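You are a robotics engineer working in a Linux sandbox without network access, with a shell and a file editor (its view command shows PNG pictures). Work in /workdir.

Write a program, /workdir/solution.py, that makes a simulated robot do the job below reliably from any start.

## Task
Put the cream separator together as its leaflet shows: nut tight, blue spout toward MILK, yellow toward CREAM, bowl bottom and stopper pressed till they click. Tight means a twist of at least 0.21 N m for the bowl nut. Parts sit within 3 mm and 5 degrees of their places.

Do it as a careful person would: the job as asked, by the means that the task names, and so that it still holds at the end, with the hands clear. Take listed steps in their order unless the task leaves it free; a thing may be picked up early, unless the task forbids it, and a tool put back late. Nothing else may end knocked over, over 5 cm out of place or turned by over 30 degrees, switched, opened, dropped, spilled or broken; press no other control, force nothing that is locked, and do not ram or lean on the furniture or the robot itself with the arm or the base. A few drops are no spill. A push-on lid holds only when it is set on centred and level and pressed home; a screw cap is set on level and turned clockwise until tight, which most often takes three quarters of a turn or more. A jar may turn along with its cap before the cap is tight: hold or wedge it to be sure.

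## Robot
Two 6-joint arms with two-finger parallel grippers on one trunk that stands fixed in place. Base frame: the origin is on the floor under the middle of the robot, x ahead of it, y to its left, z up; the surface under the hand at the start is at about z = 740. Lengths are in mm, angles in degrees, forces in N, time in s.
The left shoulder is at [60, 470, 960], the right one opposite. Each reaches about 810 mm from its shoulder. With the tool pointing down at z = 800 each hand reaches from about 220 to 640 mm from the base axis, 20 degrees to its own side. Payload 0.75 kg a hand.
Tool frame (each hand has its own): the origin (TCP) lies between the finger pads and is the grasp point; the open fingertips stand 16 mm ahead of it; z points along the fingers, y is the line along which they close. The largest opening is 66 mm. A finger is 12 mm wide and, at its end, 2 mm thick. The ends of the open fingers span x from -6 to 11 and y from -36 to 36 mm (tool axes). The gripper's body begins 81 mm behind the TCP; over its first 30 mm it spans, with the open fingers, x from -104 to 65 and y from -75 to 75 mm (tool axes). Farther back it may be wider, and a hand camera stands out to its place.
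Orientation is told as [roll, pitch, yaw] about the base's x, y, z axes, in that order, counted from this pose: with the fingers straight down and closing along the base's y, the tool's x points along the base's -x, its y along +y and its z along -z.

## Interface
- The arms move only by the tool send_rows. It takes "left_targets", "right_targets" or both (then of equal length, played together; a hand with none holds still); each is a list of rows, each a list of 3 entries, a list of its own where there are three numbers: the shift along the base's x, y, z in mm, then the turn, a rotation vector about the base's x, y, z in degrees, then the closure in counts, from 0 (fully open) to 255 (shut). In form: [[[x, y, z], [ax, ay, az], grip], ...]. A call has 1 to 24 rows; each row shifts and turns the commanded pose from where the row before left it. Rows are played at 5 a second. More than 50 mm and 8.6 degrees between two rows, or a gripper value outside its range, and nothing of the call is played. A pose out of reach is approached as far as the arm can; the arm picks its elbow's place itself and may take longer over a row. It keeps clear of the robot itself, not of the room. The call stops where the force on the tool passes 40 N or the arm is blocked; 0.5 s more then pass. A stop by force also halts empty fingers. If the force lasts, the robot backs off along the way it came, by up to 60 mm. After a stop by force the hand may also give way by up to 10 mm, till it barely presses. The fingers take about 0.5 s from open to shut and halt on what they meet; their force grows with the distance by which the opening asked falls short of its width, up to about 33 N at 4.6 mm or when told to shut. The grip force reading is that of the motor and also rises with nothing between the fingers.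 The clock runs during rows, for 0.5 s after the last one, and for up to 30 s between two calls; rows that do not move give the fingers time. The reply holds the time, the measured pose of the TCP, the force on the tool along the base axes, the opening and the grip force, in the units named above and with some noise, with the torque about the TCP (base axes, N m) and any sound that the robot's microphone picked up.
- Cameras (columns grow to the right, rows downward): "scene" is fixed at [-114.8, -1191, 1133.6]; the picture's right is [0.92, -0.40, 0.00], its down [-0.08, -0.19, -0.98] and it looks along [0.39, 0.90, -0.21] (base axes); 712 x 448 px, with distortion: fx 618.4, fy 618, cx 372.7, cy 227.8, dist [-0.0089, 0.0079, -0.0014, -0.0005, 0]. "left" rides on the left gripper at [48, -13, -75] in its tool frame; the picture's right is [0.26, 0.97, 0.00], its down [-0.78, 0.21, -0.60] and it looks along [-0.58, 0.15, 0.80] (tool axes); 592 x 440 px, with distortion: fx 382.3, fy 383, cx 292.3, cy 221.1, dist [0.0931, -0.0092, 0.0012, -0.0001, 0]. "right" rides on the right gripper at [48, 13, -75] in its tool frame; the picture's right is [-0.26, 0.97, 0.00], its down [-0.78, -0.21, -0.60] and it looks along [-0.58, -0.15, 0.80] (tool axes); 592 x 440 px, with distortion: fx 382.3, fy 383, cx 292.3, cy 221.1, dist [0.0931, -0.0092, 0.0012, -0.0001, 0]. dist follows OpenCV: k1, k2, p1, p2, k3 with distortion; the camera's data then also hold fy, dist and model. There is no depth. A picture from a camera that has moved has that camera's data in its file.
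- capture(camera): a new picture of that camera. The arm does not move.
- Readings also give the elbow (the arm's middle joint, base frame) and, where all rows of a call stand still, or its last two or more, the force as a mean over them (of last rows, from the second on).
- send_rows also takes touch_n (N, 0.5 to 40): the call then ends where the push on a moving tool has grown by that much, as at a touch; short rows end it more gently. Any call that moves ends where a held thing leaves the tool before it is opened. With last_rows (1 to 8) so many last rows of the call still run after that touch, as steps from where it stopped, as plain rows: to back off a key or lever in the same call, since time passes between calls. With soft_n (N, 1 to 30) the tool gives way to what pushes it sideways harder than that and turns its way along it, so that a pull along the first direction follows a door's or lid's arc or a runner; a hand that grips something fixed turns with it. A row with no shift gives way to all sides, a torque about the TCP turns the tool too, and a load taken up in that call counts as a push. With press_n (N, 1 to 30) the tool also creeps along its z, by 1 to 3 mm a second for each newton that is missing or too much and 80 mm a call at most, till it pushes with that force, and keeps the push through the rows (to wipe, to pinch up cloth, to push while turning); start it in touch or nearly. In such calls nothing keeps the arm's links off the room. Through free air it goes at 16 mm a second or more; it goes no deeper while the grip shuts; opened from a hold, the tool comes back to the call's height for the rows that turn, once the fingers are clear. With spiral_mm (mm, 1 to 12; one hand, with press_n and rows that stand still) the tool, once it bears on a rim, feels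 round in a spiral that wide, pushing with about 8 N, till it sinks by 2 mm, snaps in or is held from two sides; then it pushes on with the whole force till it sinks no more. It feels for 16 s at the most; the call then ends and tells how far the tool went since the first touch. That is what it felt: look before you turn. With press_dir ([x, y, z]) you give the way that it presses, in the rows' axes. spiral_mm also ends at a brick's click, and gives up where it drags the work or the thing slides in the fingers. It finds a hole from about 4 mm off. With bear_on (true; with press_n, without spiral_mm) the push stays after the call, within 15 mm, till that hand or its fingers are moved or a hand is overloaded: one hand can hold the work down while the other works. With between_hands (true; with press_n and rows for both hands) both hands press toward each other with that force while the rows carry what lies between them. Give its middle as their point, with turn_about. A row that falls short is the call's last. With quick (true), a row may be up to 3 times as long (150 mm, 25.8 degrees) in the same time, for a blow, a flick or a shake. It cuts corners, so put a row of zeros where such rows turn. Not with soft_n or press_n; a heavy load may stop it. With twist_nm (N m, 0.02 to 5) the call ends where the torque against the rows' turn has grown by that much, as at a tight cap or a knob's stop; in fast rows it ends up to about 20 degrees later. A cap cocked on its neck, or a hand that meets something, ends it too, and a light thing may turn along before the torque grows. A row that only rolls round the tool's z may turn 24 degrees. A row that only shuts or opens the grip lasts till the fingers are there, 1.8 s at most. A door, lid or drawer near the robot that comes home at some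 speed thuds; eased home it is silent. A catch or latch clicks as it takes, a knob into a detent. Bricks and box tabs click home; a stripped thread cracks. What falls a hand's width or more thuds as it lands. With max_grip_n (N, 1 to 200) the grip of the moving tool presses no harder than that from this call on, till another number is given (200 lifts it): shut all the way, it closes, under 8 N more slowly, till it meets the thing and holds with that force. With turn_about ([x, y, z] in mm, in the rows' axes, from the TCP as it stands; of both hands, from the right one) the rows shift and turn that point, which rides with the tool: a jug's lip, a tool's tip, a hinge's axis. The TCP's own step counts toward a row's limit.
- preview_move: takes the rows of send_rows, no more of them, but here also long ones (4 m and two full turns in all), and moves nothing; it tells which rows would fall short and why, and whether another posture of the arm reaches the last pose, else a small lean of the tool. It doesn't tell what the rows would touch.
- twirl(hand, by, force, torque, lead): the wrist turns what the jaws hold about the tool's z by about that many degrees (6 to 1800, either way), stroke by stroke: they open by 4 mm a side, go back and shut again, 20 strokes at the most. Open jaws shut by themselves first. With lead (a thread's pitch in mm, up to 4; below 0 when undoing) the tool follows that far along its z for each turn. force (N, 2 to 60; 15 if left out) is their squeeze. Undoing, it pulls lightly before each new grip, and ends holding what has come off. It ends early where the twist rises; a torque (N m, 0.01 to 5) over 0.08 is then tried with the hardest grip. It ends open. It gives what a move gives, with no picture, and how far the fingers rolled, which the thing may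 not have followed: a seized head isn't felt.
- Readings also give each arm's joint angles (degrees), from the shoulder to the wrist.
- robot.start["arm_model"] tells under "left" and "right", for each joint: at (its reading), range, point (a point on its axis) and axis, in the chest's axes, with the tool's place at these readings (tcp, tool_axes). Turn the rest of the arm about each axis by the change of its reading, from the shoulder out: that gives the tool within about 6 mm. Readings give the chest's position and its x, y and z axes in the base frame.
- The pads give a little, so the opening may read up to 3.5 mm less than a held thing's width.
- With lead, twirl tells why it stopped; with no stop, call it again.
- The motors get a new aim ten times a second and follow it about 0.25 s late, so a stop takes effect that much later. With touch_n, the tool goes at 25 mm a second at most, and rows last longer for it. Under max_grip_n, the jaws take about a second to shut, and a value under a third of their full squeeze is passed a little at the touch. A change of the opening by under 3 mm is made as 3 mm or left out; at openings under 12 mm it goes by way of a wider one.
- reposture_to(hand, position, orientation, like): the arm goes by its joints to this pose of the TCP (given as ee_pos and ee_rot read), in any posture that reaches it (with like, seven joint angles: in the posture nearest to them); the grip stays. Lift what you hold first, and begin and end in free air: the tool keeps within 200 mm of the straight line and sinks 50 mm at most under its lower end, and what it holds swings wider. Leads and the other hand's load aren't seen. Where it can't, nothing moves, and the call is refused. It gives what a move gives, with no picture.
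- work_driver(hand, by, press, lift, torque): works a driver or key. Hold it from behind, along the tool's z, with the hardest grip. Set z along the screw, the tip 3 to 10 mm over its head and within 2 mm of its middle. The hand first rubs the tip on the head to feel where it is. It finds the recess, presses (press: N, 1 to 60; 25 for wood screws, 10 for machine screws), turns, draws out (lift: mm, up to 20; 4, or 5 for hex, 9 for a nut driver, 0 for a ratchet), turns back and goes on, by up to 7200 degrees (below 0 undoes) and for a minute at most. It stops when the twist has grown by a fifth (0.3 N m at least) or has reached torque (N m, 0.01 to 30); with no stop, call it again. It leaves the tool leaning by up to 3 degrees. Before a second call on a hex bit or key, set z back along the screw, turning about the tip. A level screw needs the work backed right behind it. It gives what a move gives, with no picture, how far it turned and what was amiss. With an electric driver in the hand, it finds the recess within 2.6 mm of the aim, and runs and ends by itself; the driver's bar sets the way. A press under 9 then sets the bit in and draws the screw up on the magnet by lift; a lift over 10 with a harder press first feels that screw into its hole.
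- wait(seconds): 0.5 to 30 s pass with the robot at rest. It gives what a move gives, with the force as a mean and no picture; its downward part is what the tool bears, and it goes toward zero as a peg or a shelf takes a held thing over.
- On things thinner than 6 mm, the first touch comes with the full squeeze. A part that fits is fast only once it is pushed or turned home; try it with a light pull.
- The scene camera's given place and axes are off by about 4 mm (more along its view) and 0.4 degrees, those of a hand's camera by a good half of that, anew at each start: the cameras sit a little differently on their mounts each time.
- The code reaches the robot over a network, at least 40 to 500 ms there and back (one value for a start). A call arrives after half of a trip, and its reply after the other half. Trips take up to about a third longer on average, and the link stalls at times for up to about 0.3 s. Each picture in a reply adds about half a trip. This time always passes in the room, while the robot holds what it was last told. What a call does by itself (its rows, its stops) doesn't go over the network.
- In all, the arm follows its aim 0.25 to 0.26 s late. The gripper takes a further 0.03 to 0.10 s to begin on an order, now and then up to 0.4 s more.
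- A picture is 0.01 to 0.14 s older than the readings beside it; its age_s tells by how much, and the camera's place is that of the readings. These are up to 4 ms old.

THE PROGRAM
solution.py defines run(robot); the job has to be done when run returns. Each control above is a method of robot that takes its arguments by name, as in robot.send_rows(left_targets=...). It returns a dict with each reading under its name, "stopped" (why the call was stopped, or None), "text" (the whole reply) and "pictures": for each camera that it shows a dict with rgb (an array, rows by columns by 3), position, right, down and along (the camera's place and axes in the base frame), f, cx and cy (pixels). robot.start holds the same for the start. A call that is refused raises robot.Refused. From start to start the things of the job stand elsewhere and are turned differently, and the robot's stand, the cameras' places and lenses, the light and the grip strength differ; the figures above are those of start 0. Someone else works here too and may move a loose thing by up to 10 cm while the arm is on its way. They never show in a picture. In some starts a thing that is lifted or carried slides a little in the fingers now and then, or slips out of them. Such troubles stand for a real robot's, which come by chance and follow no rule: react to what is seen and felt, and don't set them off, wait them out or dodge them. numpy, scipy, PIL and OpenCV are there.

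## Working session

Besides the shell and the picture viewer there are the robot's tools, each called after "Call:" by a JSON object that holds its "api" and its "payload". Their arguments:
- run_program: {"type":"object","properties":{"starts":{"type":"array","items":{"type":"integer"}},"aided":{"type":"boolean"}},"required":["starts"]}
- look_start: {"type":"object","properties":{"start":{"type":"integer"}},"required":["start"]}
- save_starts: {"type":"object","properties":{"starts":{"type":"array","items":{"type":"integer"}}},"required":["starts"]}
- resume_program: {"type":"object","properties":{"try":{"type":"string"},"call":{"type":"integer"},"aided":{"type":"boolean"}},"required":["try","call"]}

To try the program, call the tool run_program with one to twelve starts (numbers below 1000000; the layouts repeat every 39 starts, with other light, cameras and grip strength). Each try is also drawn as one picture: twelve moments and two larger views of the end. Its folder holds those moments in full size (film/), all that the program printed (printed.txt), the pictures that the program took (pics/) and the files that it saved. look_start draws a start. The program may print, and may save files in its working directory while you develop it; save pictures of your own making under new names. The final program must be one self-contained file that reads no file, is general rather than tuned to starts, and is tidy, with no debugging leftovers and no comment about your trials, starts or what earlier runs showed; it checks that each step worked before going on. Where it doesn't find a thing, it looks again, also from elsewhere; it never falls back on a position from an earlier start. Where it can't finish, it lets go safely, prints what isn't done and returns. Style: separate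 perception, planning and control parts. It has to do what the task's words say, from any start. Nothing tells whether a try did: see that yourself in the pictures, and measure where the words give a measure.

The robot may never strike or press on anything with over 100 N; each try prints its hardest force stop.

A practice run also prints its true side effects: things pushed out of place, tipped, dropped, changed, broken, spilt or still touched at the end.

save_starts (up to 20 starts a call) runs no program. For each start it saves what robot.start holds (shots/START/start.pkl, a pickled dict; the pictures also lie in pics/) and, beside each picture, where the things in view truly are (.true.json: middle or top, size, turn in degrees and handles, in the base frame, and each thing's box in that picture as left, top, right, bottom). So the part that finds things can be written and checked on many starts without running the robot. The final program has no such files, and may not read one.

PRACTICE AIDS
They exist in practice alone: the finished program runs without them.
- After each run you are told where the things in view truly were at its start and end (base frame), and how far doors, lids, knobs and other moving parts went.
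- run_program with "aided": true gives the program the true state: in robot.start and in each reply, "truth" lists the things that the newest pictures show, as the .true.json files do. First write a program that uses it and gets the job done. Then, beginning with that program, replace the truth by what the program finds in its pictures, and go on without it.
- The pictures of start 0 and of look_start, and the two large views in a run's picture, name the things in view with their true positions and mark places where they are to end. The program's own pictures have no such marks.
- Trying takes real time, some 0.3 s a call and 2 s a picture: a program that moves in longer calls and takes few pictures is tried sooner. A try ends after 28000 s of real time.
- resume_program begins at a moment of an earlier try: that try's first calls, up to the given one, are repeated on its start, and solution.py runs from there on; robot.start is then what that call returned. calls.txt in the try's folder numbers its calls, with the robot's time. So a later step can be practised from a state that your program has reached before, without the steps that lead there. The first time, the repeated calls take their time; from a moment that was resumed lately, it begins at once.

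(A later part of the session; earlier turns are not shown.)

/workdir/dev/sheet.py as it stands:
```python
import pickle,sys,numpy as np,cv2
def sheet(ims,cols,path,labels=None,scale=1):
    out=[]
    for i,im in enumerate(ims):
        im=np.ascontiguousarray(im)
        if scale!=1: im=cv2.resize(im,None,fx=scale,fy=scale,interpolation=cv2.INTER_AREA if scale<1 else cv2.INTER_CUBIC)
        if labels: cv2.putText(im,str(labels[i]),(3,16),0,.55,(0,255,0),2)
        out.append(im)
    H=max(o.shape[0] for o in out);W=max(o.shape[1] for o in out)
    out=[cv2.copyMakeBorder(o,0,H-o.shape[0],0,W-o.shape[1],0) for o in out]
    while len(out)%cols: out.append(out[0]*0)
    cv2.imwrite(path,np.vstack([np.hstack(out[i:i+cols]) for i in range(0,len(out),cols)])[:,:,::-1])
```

View /workdir/pics/a.png

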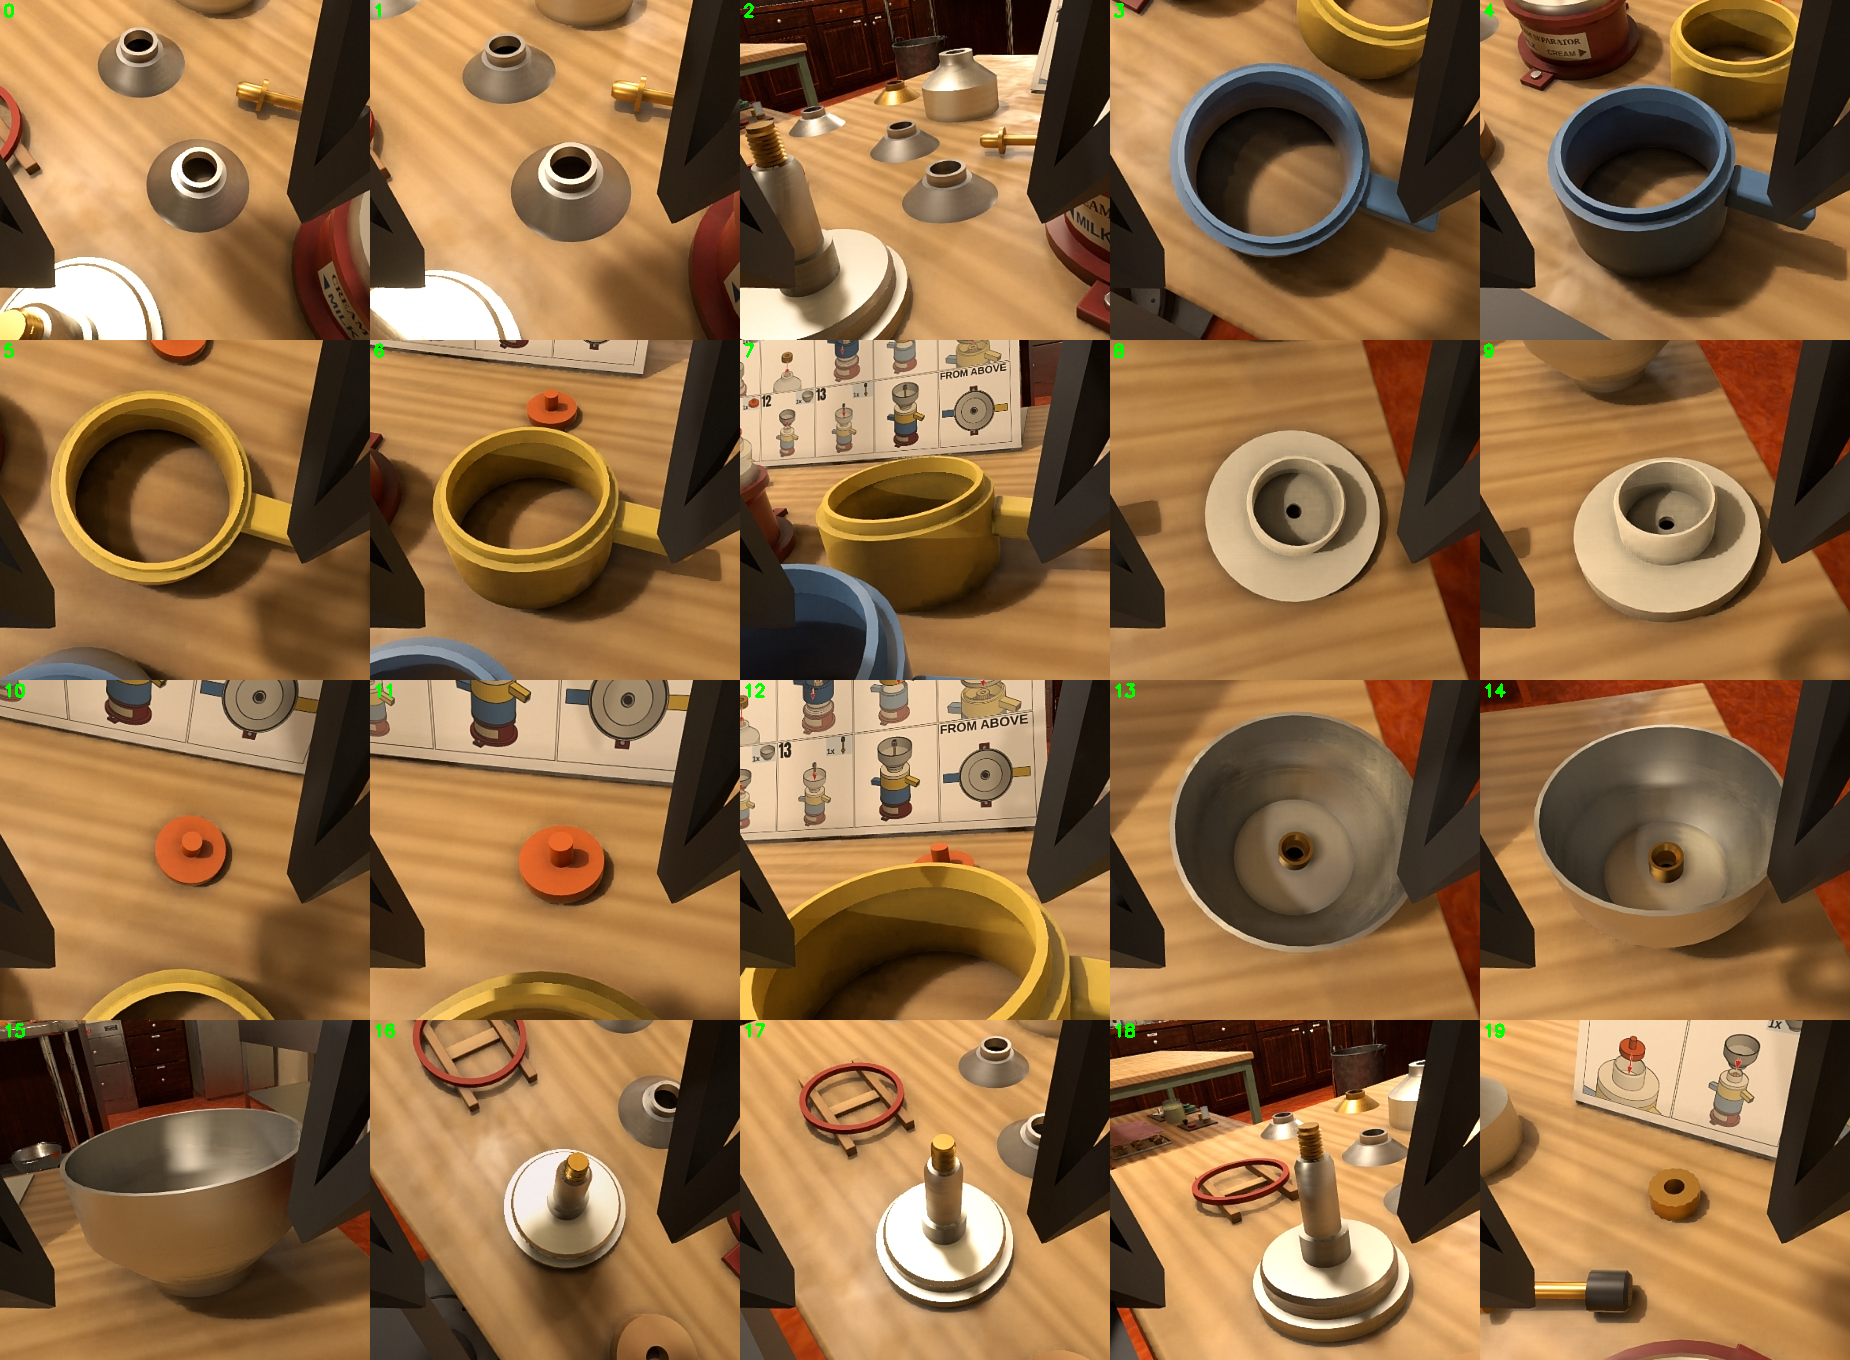

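View /workdir/pics/b.png

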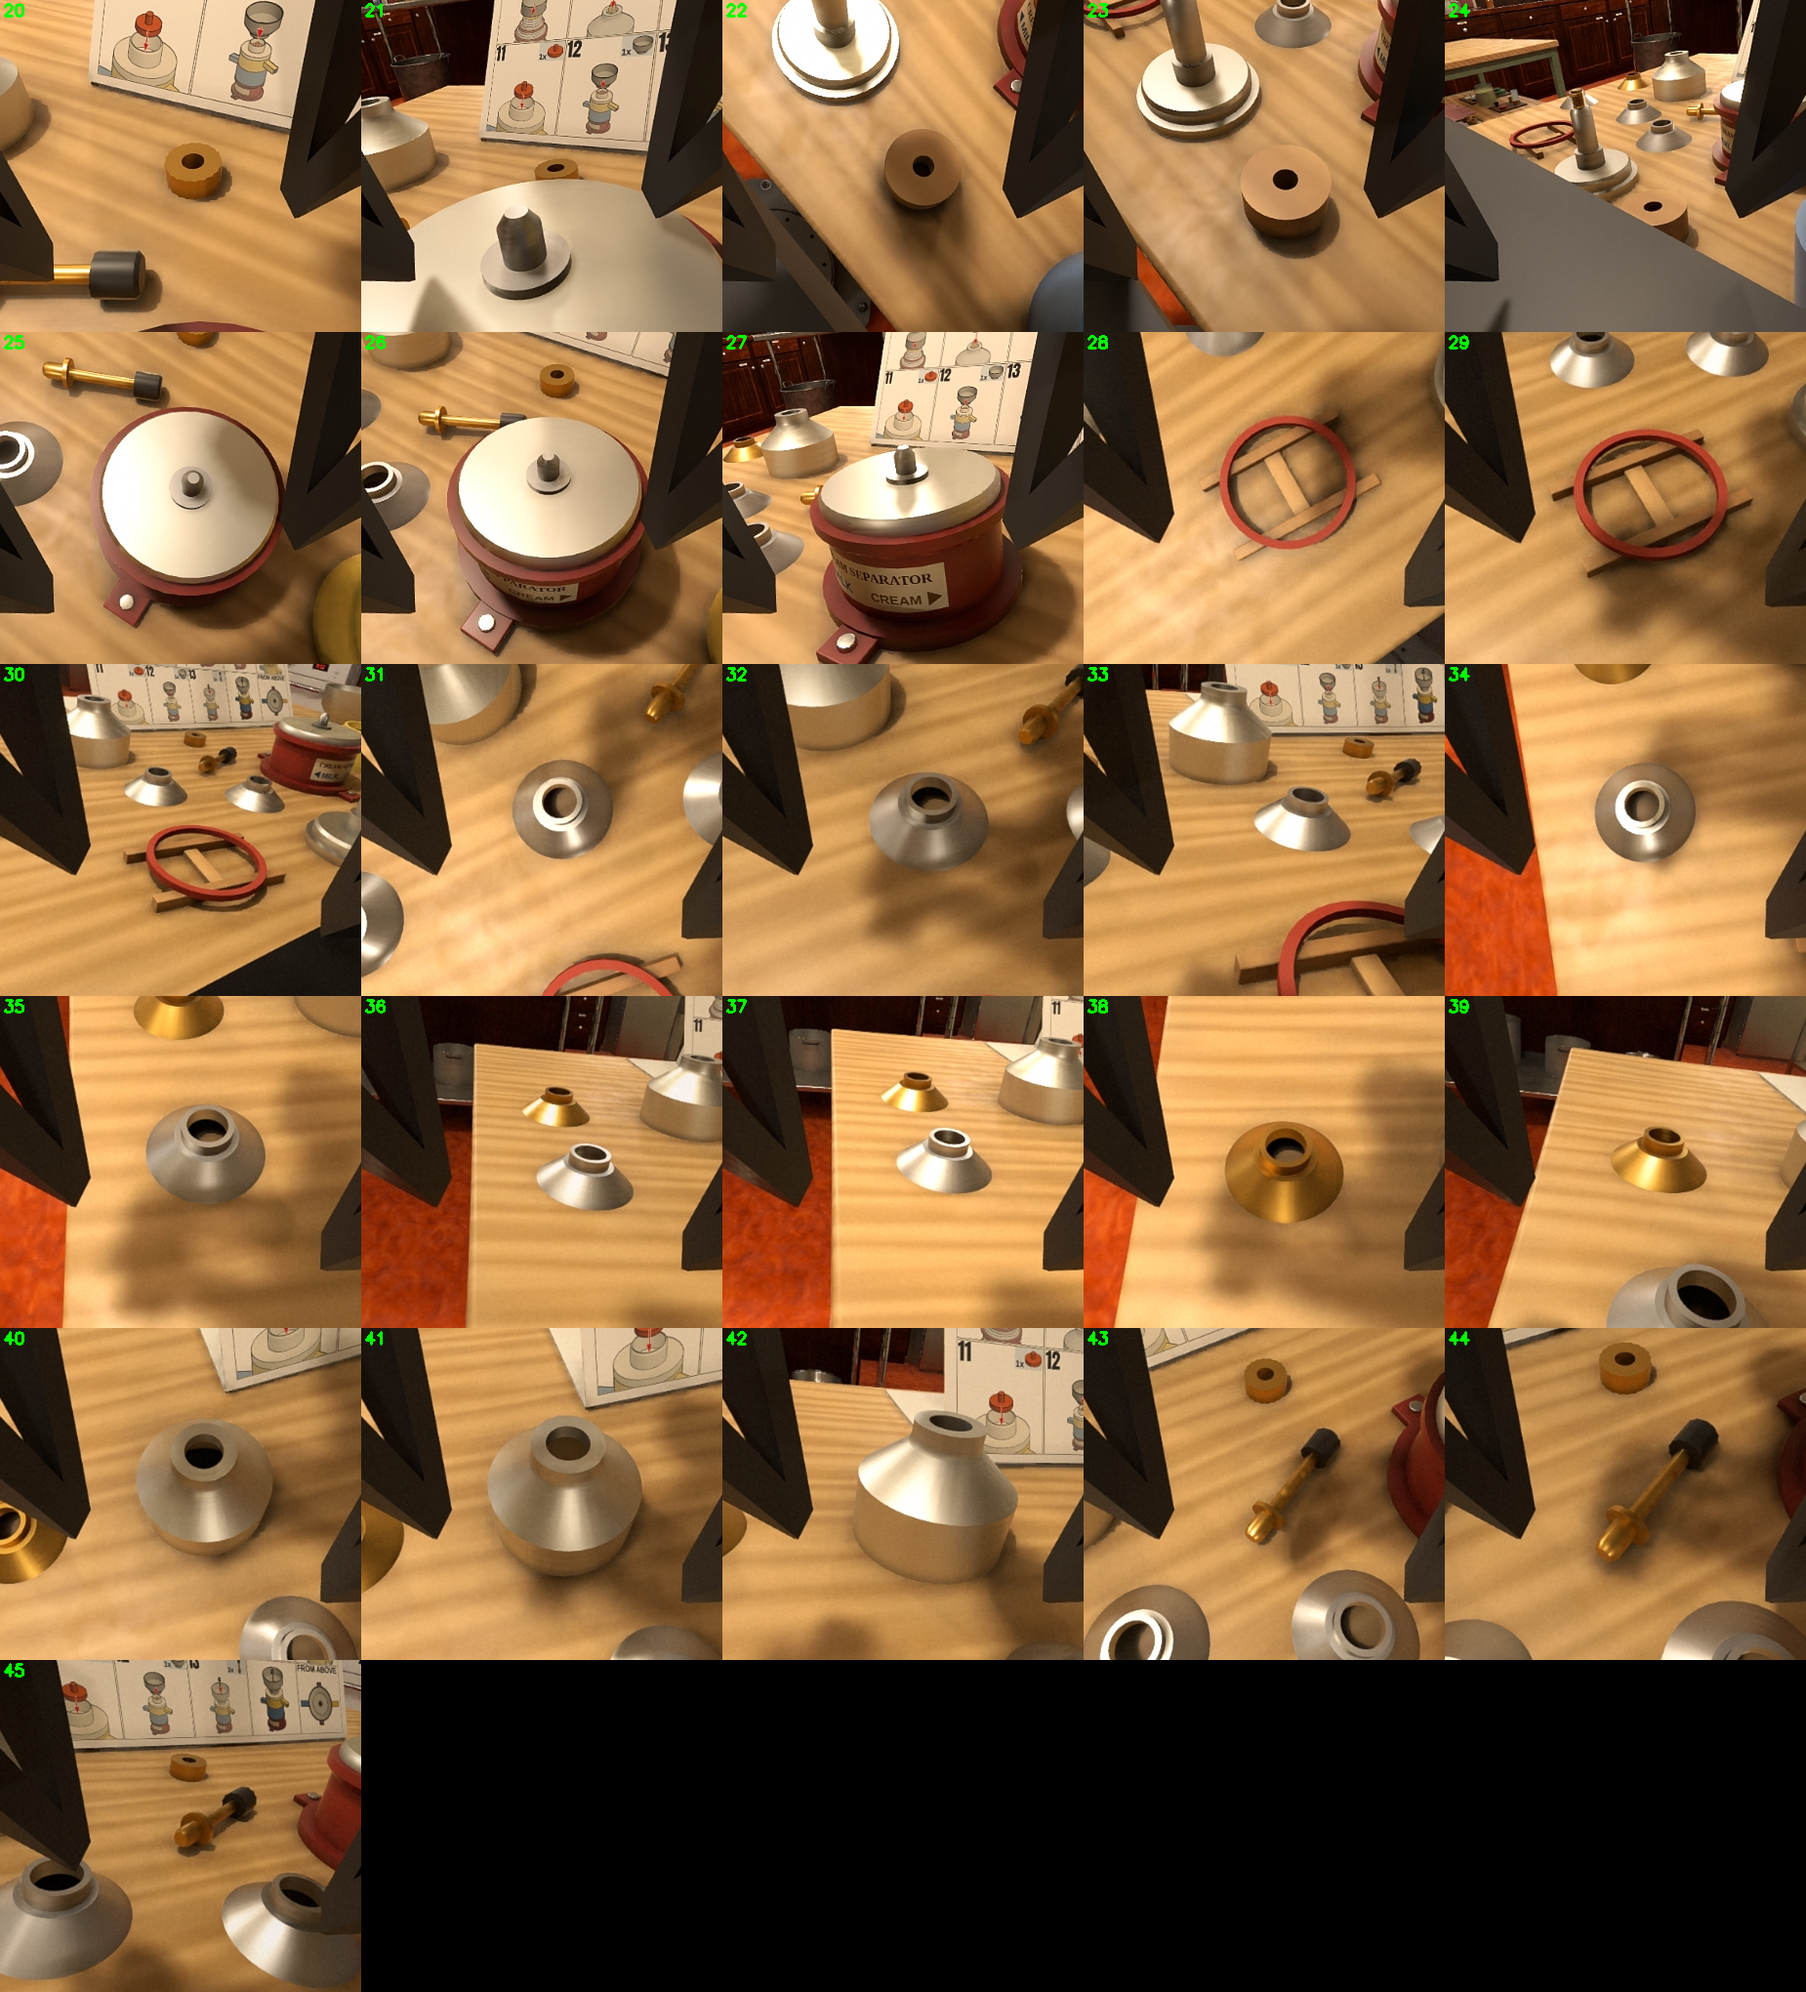

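```bash
cd /workdir; cat > dev/geo.py <<'EOF'
import numpy as np, cv2
from scipy.spatial.transform import Rotation as Rot
def rotv(v): return cv2.Rodrigues(np.asarray(v,float))[0]
def logr(R): return Rot.from_matrix(R).as_rotvec()
class Cam:
    def __init__(s,p):
        s.rgb=p['rgb']; s.f=np.array([p['f'],p['fy']]); s.c=np.array([p['cx'],p['cy']]); s.k=p['dist']
        R=np.array([p['right'],p['down'],p['along']]).T; u,_,v=np.linalg.svd(R); s.R=u@v; s.t=np.array(p['position'],float)
        s.img=cv2.GaussianBlur(np.sqrt(s.rgb.astype(np.float32)+8)*16,(0,0),0.7)
    def px(s,Y):
        x=Y[...,0]/Y[...,2]; y=Y[...,1]/Y[...,2]; k1,k2,p1,p2,k3=s.k; r=np.minimum(x*x+y*y,3); f=1+k1*r+k2*r*r
        return np.stack([x*f+2*p1*x*y+p2*(r+2*x*x),y*f+p1*(r+2*y*y)+2*p2*x*y],-1)*s.f+s.c
    def proj(s,X): return s.px((X-s.t)@s.R)
def hidden(prof,P,eye,eps=0.6):
    d=eye-P; d=d/np.linalg.norm(d,axis=1)[:,None]
    a=prof[:-1]; b=prof[1:]; dr=(b-a)[:,0]; dz=(b-a)[:,1]
    A=(d[:,:2]**2).sum(1)[:,None]; B=(P[:,:2]*d[:,:2]).sum(1)[:,None]; C=(P[:,:2]**2).sum(1)[:,None]
    flat=np.abs(dz)<1e-6; m=dr/np.where(flat,1,dz)
    r0=a[:,0]+m*(P[:,2:]-a[:,1]); r1=m*d[:,2:]
    qa=A-r1*r1; qb=B-r0*r1; qc=C-r0*r0; disc=qb*qb-qa*qc
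    out=np.zeros(len(P),bool)
    with np.errstate(all='ignore'):
        sq=np.sqrt(disc)
        for sg in (1,-1):
            t=(-qb+sg*sq)/qa; u=(P[:,2:]+t*d[:,2:]-a[:,1])/dz
            out|=((t>eps)&(u>0)&(u<1)&~flat&(sq>0.5*np.abs(qa))).any(1)
        t=(a[:,1]-P[:,2:])/d[:,2:]; u=(np.sqrt(A*t*t+2*B*t+C)-a[:,0])/dr
        out|=((t>eps)&(u>0)&(u<1)&flat).any(1)
    return out
def contour(prof,eye,step=3.,skip=()):
    """returns points, tangents, and (i,j,w,angle): the profile vertices each point is blended from"""
    P=[];T=[];I=[]
    for i,(r,z) in enumerate(prof):
        if r<0.5 or i in skip or (i==len(prof)-1 and np.allclose(prof[0],prof[-1])): continue
        n=max(16,int(2*np.pi*r/step)); a=np.arange(n)*2*np.pi/n; c,s=np.cos(a),np.sin(a)
        P.append(np.c_[r*c,r*s,np.full(n,z)]); T.append(np.c_[-s,c,0*c]); I.append(np.c_[np.full(n,i),np.full(n,i),0*a,a])
    rho=np.hypot(*eye[:2]); phi=np.arctan2(eye[1],eye[0])
    for i in range(len(prof)-1):
        (r0,z0),(r1,z1)=prof[i],prof[i+1]
        if abs(z1-z0)<2 or max(r0,r1)<.5 or z1>z0: continue
        re=r0+(r1-r0)*(eye[2]-z0)/(z1-z0)
        if abs(re)>=rho: continue
        L=np.hypot(r1-r0,z1-z0); n=max(2,int(L/step*1.5)); w=(np.arange(n)+.5)/n
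        for sg in(1,-1):
            a=phi+sg*np.arccos(re/rho); c,s=np.cos(a),np.sin(a); r=r0+w*(r1-r0)
            P.append(np.c_[r*c,r*s,z0+w*(z1-z0)]); T.append(np.tile(np.array([(r1-r0)*c,(r1-r0)*s,z1-z0])/L,(n,1))); I.append(np.c_[np.full(n,i),np.full(n,i+1),w,np.full(n,a)])
    P=np.vstack(P);T=np.vstack(T);I=np.vstack(I)
    k=~hidden(prof,P,eye)
    return P[k],T[k],I[k]
EOF
cat > dev/prof.py <<'EOF'
import numpy as np
PROF={
'disc':[(10.5,15),(10.5,22),(13,22),(13,15),(16,15),(33,0),(31,0),(10.5,15)],
'hood':[(10.5,55),(10.5,65),(18,65),(18,56),(42,33),(42,0),(39,0),(39,31),(10.5,55)],
'blue':[(46,8),(46,65),(50,65),(50,59),(51,57),(55,54),(55,0),(51,0),(46,8)],
'yellow':[(46,8),(46,53),(50,53),(50,47),(51,45),(55,42),(55,0),(51,0),(46,8)],
'chamber':[(4.5,0),(4.5,13),(25,13),(25,39),(27.5,39),(27.5,13),(55,13),(55,0),(4.5,0)],
'float':[(0,24),(6,24),(6,10),(22,10),(22,0),(0,0)],
'can':[(5.5,10),(5.5,28),(10,28),(10,18),(36,18),(62,46),(62,78),(65,78),(65,45),(38,15),(30,12),(30,0),(5.5,0),(5.5,10)],
'bottom':[(0,92),(5,92),(6,90),(6,76),(9.5,72),(9.5,30),(12,30),(12,18),(35,18),(37,15),(37,6),(43,6),(43,0),(0,0)],
'nut':[(6,0),(6,14),(16,14),(16,0),(6,0)],
'ring':[(37.5,0),(37.5,5),(43.5,5),(43.5,0),(37.5,0)],
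'holder':[(6.5,0),(6.5,22),(24,22),(24,0),(6.5,0)],
'base':[(0,90),(3,90),(5,86),(5,73),(11,73),(11,70),(47,70),(50,66),(50,62),(56,62),(56,55),(52,55),(52,8),(62,8),(62,0),(0,0)],
'stopper':[(0,88),(8,88),(9,87),(9,70),(4,70),(4,18),(11,18),(11,15),(5.5,15),(5.5,4),(3.5,0),(0,0)],
}
PROF={k:np.array(v,float) for k,v in PROF.items()}
NAMES={'steel disc':'disc','brass top disc':'disc','bowl hood':'hood','blue milk spout':'blue','yellow cream spout':'yellow','float chamber':'chamber','orange float':'float','milk can':'can','bowl bottom':'bottom','rubber ring':'ring','bowl nut':'nut','stopper holder':'holder'}
def objects(things):
    O=[]
    for t in things:
        n=NAMES.get(t['name'])
        if not n: continue
        c=np.array(t['centre'],float); c[2]=749 if n=='ring' else 740; y=np.radians(t['yaw'])
        if n=='blue': c[:2]+=24.5*np.array([np.cos(y),np.sin(y)])
        if n=='yellow': c[:2]-=24.5*np.array([np.cos(y),np.sin(y)])
        O.append([n,c])
    return O
EOF
cat > dev/ov.py <<'EOF'
import sys; sys.path.insert(0,'dev')
from sheet import *; from geo import *; from prof import *
import json
L=pickle.load(open('runs/005_start7/log.pkl','rb'))['log']
P=[e for e in L if e['kind']=='pic']
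O=objects(json.load(open('shots/7/pics/000_scene.true.json'))['things'])+[['base',np.array([425,-100,740.])]]
ims=[]
for i in (0,2,4,17,26,29,33,41):
    c=Cam(P[i]['pic']); im=c.rgb.copy()
    for n,o in O:
        X,T,I=contour(PROF[n],c.t-o); Y=(X+o-c.t)@c.R
        for u,v in c.px(Y[Y[:,2]>20]): cv2.circle(im,(int(round(u)),int(round(v))),1,(0,255,255),-1)
    ims.append(im[::-1,::-1])
sheet(ims,4,'pics/a.png',scale=.75)
EOF
python3 dev/ov.py
```

```text
(no output)
```

View /workdir/pics/a.png

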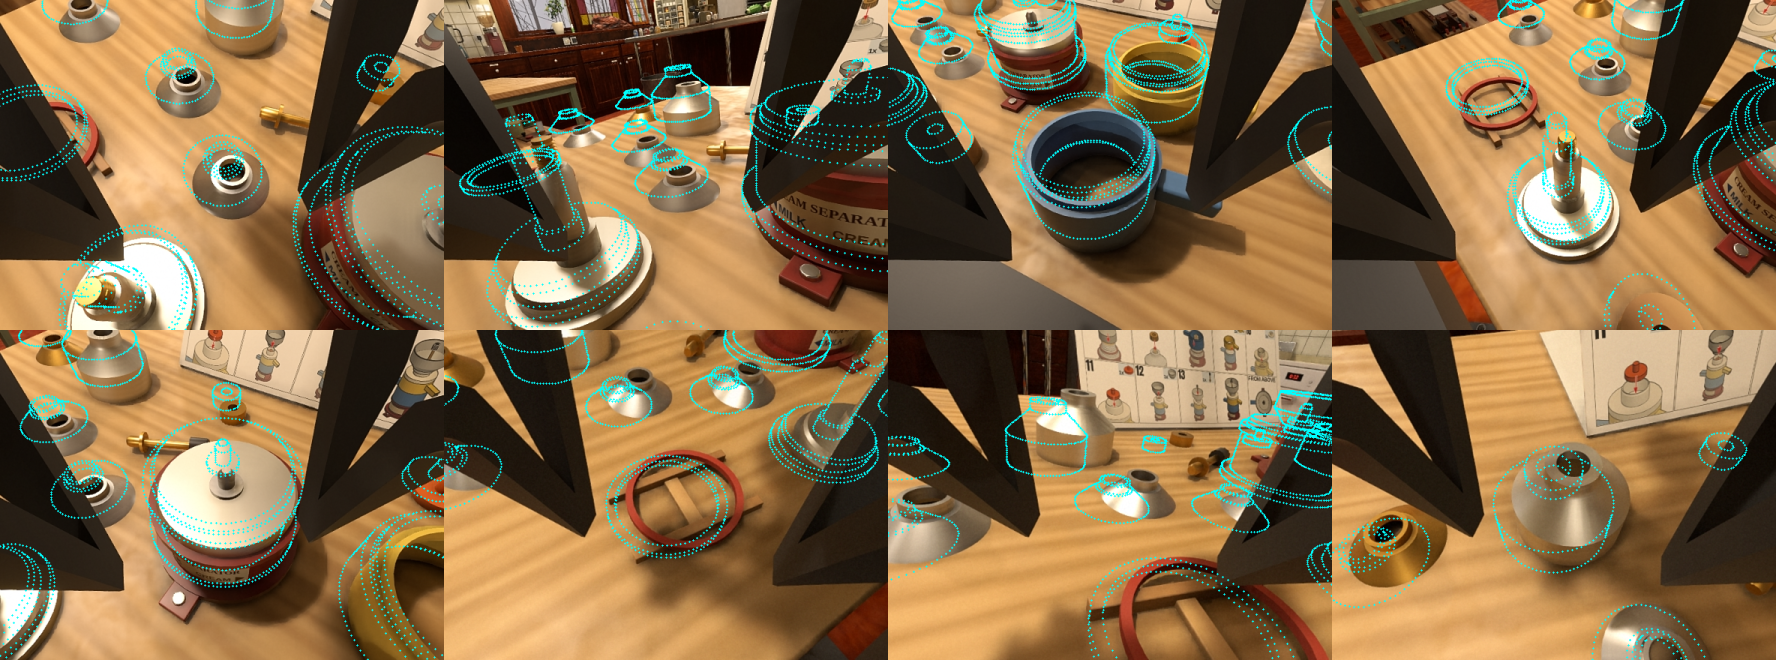

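```bash
cd /workdir; cat >> dev/geo.py <<'EOF'
def sample(img,uv):
    sh=uv.shape[:-1]; m=uv.reshape(-1,2).astype(np.float32); n=len(m); W=1024; pad=(-n)%W
    m=np.vstack([m,np.zeros((pad,2),np.float32)]).reshape(-1,W,2)
    o=cv2.remap(img,m,None,cv2.INTER_LINEAR,borderMode=cv2.BORDER_REPLICATE)
    return o.reshape(-1,*img.shape[2:])[:n].reshape(*sh,*img.shape[2:])
def measure(c,uv,nr,w,sig):
    """nearest strong edge along the normals: offset, strength"""
    o=np.arange(-w-1,w+1.01,.5); tg=nr[:,::-1]*[1,-1]
    S=sum(sample(c.img,uv[:,None]+o[None,:,None]*nr[:,None]+k*tg[:,None]) for k in(-1,0,1))/3
    G=np.linalg.norm(S[:,2:]-S[:,:-2],axis=2); o=o[1:-1]
    pk=(G[:,1:-1]>=G[:,2:])&(G[:,1:-1]>G[:,:-2])
    sc=np.where(pk,G[:,1:-1]**2/(G[:,1:-1]**2+36)*np.exp(-.5*(o[1:-1]/sig)**2),0)
    j=sc.argmax(1)+1; i=np.arange(len(j)); a,b,d=G[i,j-1],G[i,j],G[i,j+1]
    off=o[j]+.25*(a-d)/np.minimum(a-2*b+d,-1e-6)
    return np.where(sc.max(1)>0,off,0),np.where(sc.max(1)>0,b*b/(b*b+36),0)
EOF
cat > dev/ba.py <<'EOF'
import sys; sys.path.insert(0,'dev')
from sheet import *; from geo import *; from prof import *
import json, scipy.sparse as sp
def masks(P):
    M={}
    for h in('left','right'):
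        I=[e['pic']['rgb'].max(2) for e in P if e['cam']==h]
        if I: M[h]=cv2.dilate((np.percentile(I,80,axis=0)<75).astype(np.uint8),np.ones((9,9)))
    return M
def pts(c,O,PROF,M,step=3):
    out=[]
    for k,(n,o) in enumerate(O):
        Y0=(o-c.t)@c.R
        if Y0[2]<40 or Y0[2]>520: continue
        X,T,I=contour(PROF[n],c.t-o,max(step*Y0[2]/380,1.)); X=X+o
        ok=((X-c.t)@c.R)[:,2]>30; X,T,I=X[ok],T[ok],I[ok]
        uv=c.proj(X); ok=(uv>4).all(1)&(uv<[587,435]).all(1); X,T,I,uv=X[ok],T[ok],I[ok],uv[ok]
        ok=M[uv[:,1].astype(int),uv[:,0].astype(int)]==0
        for j,(m,p) in enumerate(O):
            if j!=k and ok.any() and np.linalg.norm(p-o)<300: ok[ok]&=~hidden(PROF[m],X[ok]-p,c.t-p)
        X,T,I,uv=X[ok],T[ok],I[ok],uv[ok]
        if len(X)<10: continue
        d=c.proj(X+.1*T)-uv; d/=np.linalg.norm(d,axis=1)[:,None]; nr=d[:,::-1]*[1,-1]
        out.append((k,X,I,uv,nr))
    return out
def grad(c,X,nr):
    Y=(X-c.t)@c.R; g=np.c_[nr*c.f/Y[:,2:],-(nr*c.f*Y[:,:2]).sum(1)/Y[:,2]**2]
    return g@c.R.T
def coarse(c,O,PROF,M):
    A=pts(c,O,PROF,M*0,5); uv=np.vstack([a[3] for a in A]); nr=np.vstack([a[4] for a in A])
    g=cv2.GaussianBlur(c.img,(0,0),1.2); gx=cv2.Sobel(g,-1,1,0)/8; gy=cv2.Sobel(g,-1,0,1)/8
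    E=[]
    for a in np.arange(8)*np.pi/8:
        e=np.linalg.norm(gx*np.cos(a)+gy*np.sin(a),axis=2); t=np.linalg.norm(-gx*np.sin(a)+gy*np.cos(a),axis=2)
        e=np.maximum(e-t,0); e=e/(e+4); e[M>0]=e.mean(); E.append(cv2.GaussianBlur(cv2.copyMakeBorder(e,60,60,60,60,0,value=float(e.mean())),(0,0),1.5))
    b=np.round(np.arctan2(nr[:,1],nr[:,0])/np.pi*8).astype(int)%8; S=0
    for (u,v),k in zip(uv.round().astype(int),b): S=S+E[k][v:v+121,u:u+121]
    v,u=np.unravel_index(S.argmax(),S.shape); return np.array([u-60,v-60])
def solve(C,Ms,O,PROF,w,sig,freeprof,freeobj,O0,P0):
    po={}; n=6*len(C); oo=n; n+=3*len(O)
    for k in PROF: po[k]=n; n+=2*len(PROF[k])
    H=np.zeros((n,n)); g=np.zeros(n); rs=[]
    for ci,c in enumerate(C):
        for k,X,I,uv,nr in pts(c,O,PROF,Ms[ci]):
            off,st=measure(c,uv,nr,w,sig); G=grad(c,X,nr); nm=O[k][0]; m=len(PROF[nm])
            W=st/(1+(off/(sig*.4))**2); rs.append(off[st>.5])
            Jp=np.zeros((len(X),m,2)); gr=G[:,0]*np.cos(I[:,3])+G[:,1]*np.sin(I[:,3]); ar=np.arange(len(X))
            for col,ww in((0,1-I[:,2]),(1,I[:,2])):
                ii=I[:,col].astype(int); Jp[ar,ii,0]+=gr*ww; Jp[ar,ii,1]+=G[:,2]*ww
            J=np.c_[-G,-np.cross(X-c.t,G),G,Jp.reshape(len(X),-1)]
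            ix=np.r_[6*ci:6*ci+6,oo+3*k:oo+3*k+3,po[nm]:po[nm]+2*m]
            H[np.ix_(ix,ix)]+=J.T@(J*W[:,None]); g[ix]+=J.T@(W*off)
    d=np.zeros(n); d[:oo]=np.tile([.05]*3+[2000]*3,len(C))
    for k,(nm,o) in enumerate(O):
        s=np.array([.01,.01,1e6] if nm in('base',) else [3,3,3] if nm=='ring' else [30,30,1e6])*(1 if freeobj else 1e6); d[oo+3*k:oo+3*k+3]=s; g[oo+3*k:oo+3*k+3]-=s*(o-O0[k][1])
    for k in PROF:
        s=np.full(PROF[k].shape,.5 if freeprof else 1e7); s[P0[k]==0]=1e7
        if k!='base': s[P0[k]==P0[k].max(0)]=1e7 if not freeprof else 100
        d[po[k]:po[k]+s.size]=s.ravel(); g[po[k]:po[k]+s.size]-=(s*(PROF[k]-P0[k])).ravel()*(1 if freeprof else 0)
    x=np.linalg.solve(H+np.diag(d),g)
    for ci,c in enumerate(C): c.t=c.t+x[6*ci:6*ci+3]; c.R=rotv(x[6*ci+3:6*ci+6])@c.R
    for k in range(len(O)): O[k][1]=O[k][1]+x[oo+3*k:oo+3*k+3]
    for k in PROF:
        PROF[k]=PROF[k]+x[po[k]:po[k]+PROF[k].size].reshape(-1,2)
        if np.allclose(P0[k][0],P0[k][-1]): PROF[k][-1]=PROF[k][0]
    return np.median(np.abs(np.concatenate(rs)))
def draw(c,O,PROF,M,s=1,box=None):
    x0,y0,x1,y1=box or (0,0,592,440)
    im=cv2.resize(c.rgb[y0:y1,x0:x1],None,fx=s,fy=s,interpolation=cv2.INTER_CUBIC)
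    for k,X,I,uv,nr in pts(c,O,PROF,M,4):
        for u,v in (uv+.5-[x0,y0])*s-.5: cv2.circle(im,(int(round(u)),int(round(v))),1 if s>2 else 0,(0,255,255),-1)
    return im[::-1,::-1]
if __name__=='__main__':
    L=pickle.load(open('runs/005_start7/log.pkl','rb'))['log']
    P=[e for e in L if e['kind']=='pic']; MM=masks(P)
    O=objects(json.load(open('shots/7/pics/000_scene.true.json'))['things'])+[['base',np.array([425,-100,740.])]]
    O0=[[n,o.copy()] for n,o in O]; P0={k:v.copy() for k,v in PROF.items()}
    C=[Cam(e['pic']) for e in P]; Ms=[MM[e['cam']] for e in P]
    sh=np.array([coarse(c,O[:-1],PROF,M) for c,M in zip(C,Ms)]); print(sh.tolist())
    hand=np.array([e['cam'] for e in P])
    for i,c in enumerate(C):
        med=np.median(sh[hand==hand[i]],0); s=sh[i] if np.linalg.norm(sh[i]-med)<12 else med
        c.R=c.R@rotv([s[1]/382,-s[0]/382,0])
    for w,sig,fp in [(12,8,0)]*6+[(8,5,0)]*5+[(6,4,1)]*6+[(4,2.5,1)]*5+[(3,1.5,1)]*5:
        print(w,round(solve(C,Ms,O,PROF,w,sig,fp,1,O0,P0),3),end='; ')
    for k in PROF: print(k,PROF[k].round(1).tolist())
    print([(n,(o-p[1]).round(1).tolist()) for (n,o),p in zip(O,O0)])
    pickle.dump((C,Ms,O,PROF),open('dev/ba7.pkl','wb'))
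    sheet([draw(C[i],O,PROF,Ms[i],2,(140,90,450,360)) for i in (2,4,7,9,14,15,18,27,42)],3,'pics/a.png')
EOF
time python3 dev/ba.py
```

```text
[[-11, -19], [-13, -21], [-20, -21], [-9, -18], [-14, -23], [-6, -17], [-6, -19], [-21, -17], [2, -17], [2, -19], [-2, -14], [-3, -17], [-7, -21], [3, -14], [0, -20], [-3, -23], [-12, -21], [-13, -23], [-17, -22], [-8, -18], [-9, -19], [-14, -22], [-15, -24], [-15, -23], [-20, -18], [-12, -19], [-12, -21], [-19, -20], [-28, 10], [-27, 9], [-32, 8], [-21, 9], [-24, 6], [-38, 5], [-24, 8], [-28, 10], [-44, -9], [-41, 0], [-20, 6], [-31, 7], [-20, 10], [-23, 9], [-33, 8], [-24, 11], [-28, 8], [-31, 12]]
12 2.185; 12 1.956; 12 1.767; 12 1.635; 12 1.545; 12 1.455; 8 1.18; 8 1.111; 8 1.067; 8 1.036; 8 1.012; 6 0.942; 6 0.624; 6 0.515; 6 0.44; 6 0.379; 6 0.342; 4 0.294; 4 0.257; 4 0.229; 4 0.217; 4 0.206; 3 0.19; 3 0.18; 3 0.178; 3 0.172; 3 0.168; disc [[10.4, 13.9], [10.4, 22.1], [13.5, 22.0], [13.4, 13.9], [17.0, 14.0], [32.9, -0.0], [30.8, -0.0], [10.4, 13.9]]
hood [[14.5, 52.4], [10.5, 65.1], [18.0, 65.0], [18.2, 54.3], [42.0, 33.9], [41.9, -0.0], [38.6, -0.0], [39.0, 31.0], [14.5, 52.4]]
blue [[51.1, 0.8], [45.8, 65.0], [49.1, 65.0], [49.8, 57.2], [49.8, 57.2], [54.9, 57.9], [54.8, 0.0], [52.8, 0.0], [51.1, 0.8]]
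yellow [[50.8, 1.9], [45.8, 53.0], [49.2, 53.0], [50.0, 45.8], [50.0, 45.8], [54.9, 46.0], [54.9, 0.0], [51.8, -0.0], [50.8, 1.9]]
chamber [[5.5, 0.0], [4.6, 12.8], [25.5, 12.9], [25.3, 39.0], [25.3, 39.0], [28.5, 13.1], [55.0, 12.9], [55.0, 0.0], [5.5, 0.0]]
float [[0.0, 24.0], [6.0, 24.0], [5.5, 9.3], [22.0, 9.7], [21.7, 0.0], [0.0, 0.0]]
can [[6.4, 9.7], [6.3, 26.5], [11.0, 29.4], [11.1, 16.1], [40.0, 15.6], [64.2, 42.1], [62.5, 78.1], [65.1, 78.0], [64.6, 42.8], [41.7, 14.6], [30.0, 12.0], [33.8, -0.0], [1.9, 0.0], [6.4, 9.7]]
bottom [[0.0, 92.0], [5.0, 92.0], [5.0, 92.0], [5.9, 76.9], [9.9, 72.1], [9.8, 34.8], [13.5, 35.0], [13.4, 19.0], [35.8, 19.0], [37.8, 16.1], [37.7, 8.0], [43.0, 8.0], [42.8, 0.0], [0.0, 0.0]]
nut [[7.0, -0.0], [6.2, 14.0], [15.8, 13.9], [15.8, 0.0], [7.0, -0.0]]
ring [[38.3, 0.0], [38.3, 4.8], [43.4, 4.8], [43.4, 0.0], [38.3, 0.0]]
holder [[7.7, 0.0], [6.6, 22.0], [24.0, 22.0], [23.9, -0.0], [7.7, 0.0]]
base [[0.0, 90.0], [4.4, 88.5], [3.7, 83.9], [6.0, 72.7], [9.3, 73.1], [11.7, 69.9], [48.0, 66.1], [48.0, 66.0], [48.0, 66.0], [53.3, 62.4], [55.9, 57.9], [50.1, 55.0], [49.9, 8.0], [59.9, 7.9], [59.8, 0.0], [0.0, 0.0]]
stopper [[0.0, 88.0], [8.0, 88.0], [9.0, 87.0], [9.0, 70.0], [4.0, 70.0], [4.0, 18.0], [11.0, 18.0], [11.0, 15.0], [5.5, 15.0], [5.5, 4.0], [3.5, 0.0], [0.0, 0.0]]
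[('ring', [0.3, -0.6, 0.2]), ('disc', [0.1, -0.1, -0.0]), ('disc', [-0.2, 0.3, -0.0]), ('disc', [0.2, 0.4, 0.0]), ('disc', [-0.2, -0.1, -0.0]), ('hood', [0.3, -0.3, -0.0]), ('blue', [-0.4, -0.3, -0.0]), ('yellow', [0.0, -0.5, -0.0]), ('chamber', [0.0, 0.1, -0.0]), ('float', [0.2, 0.3, 0.0]), ('can', [0.0, 0.1, -0.0]), ('bottom', [-0.2, 0.1, 0.0]), ('nut', [-0.0, 0.0, -0.0]), ('holder', [0.1, 0.0, 0.0]), ('base', [-4.9, -0.0, 0.0])]
real	0m42.968s
user	0m59.090s
sys	0m1.035s
```

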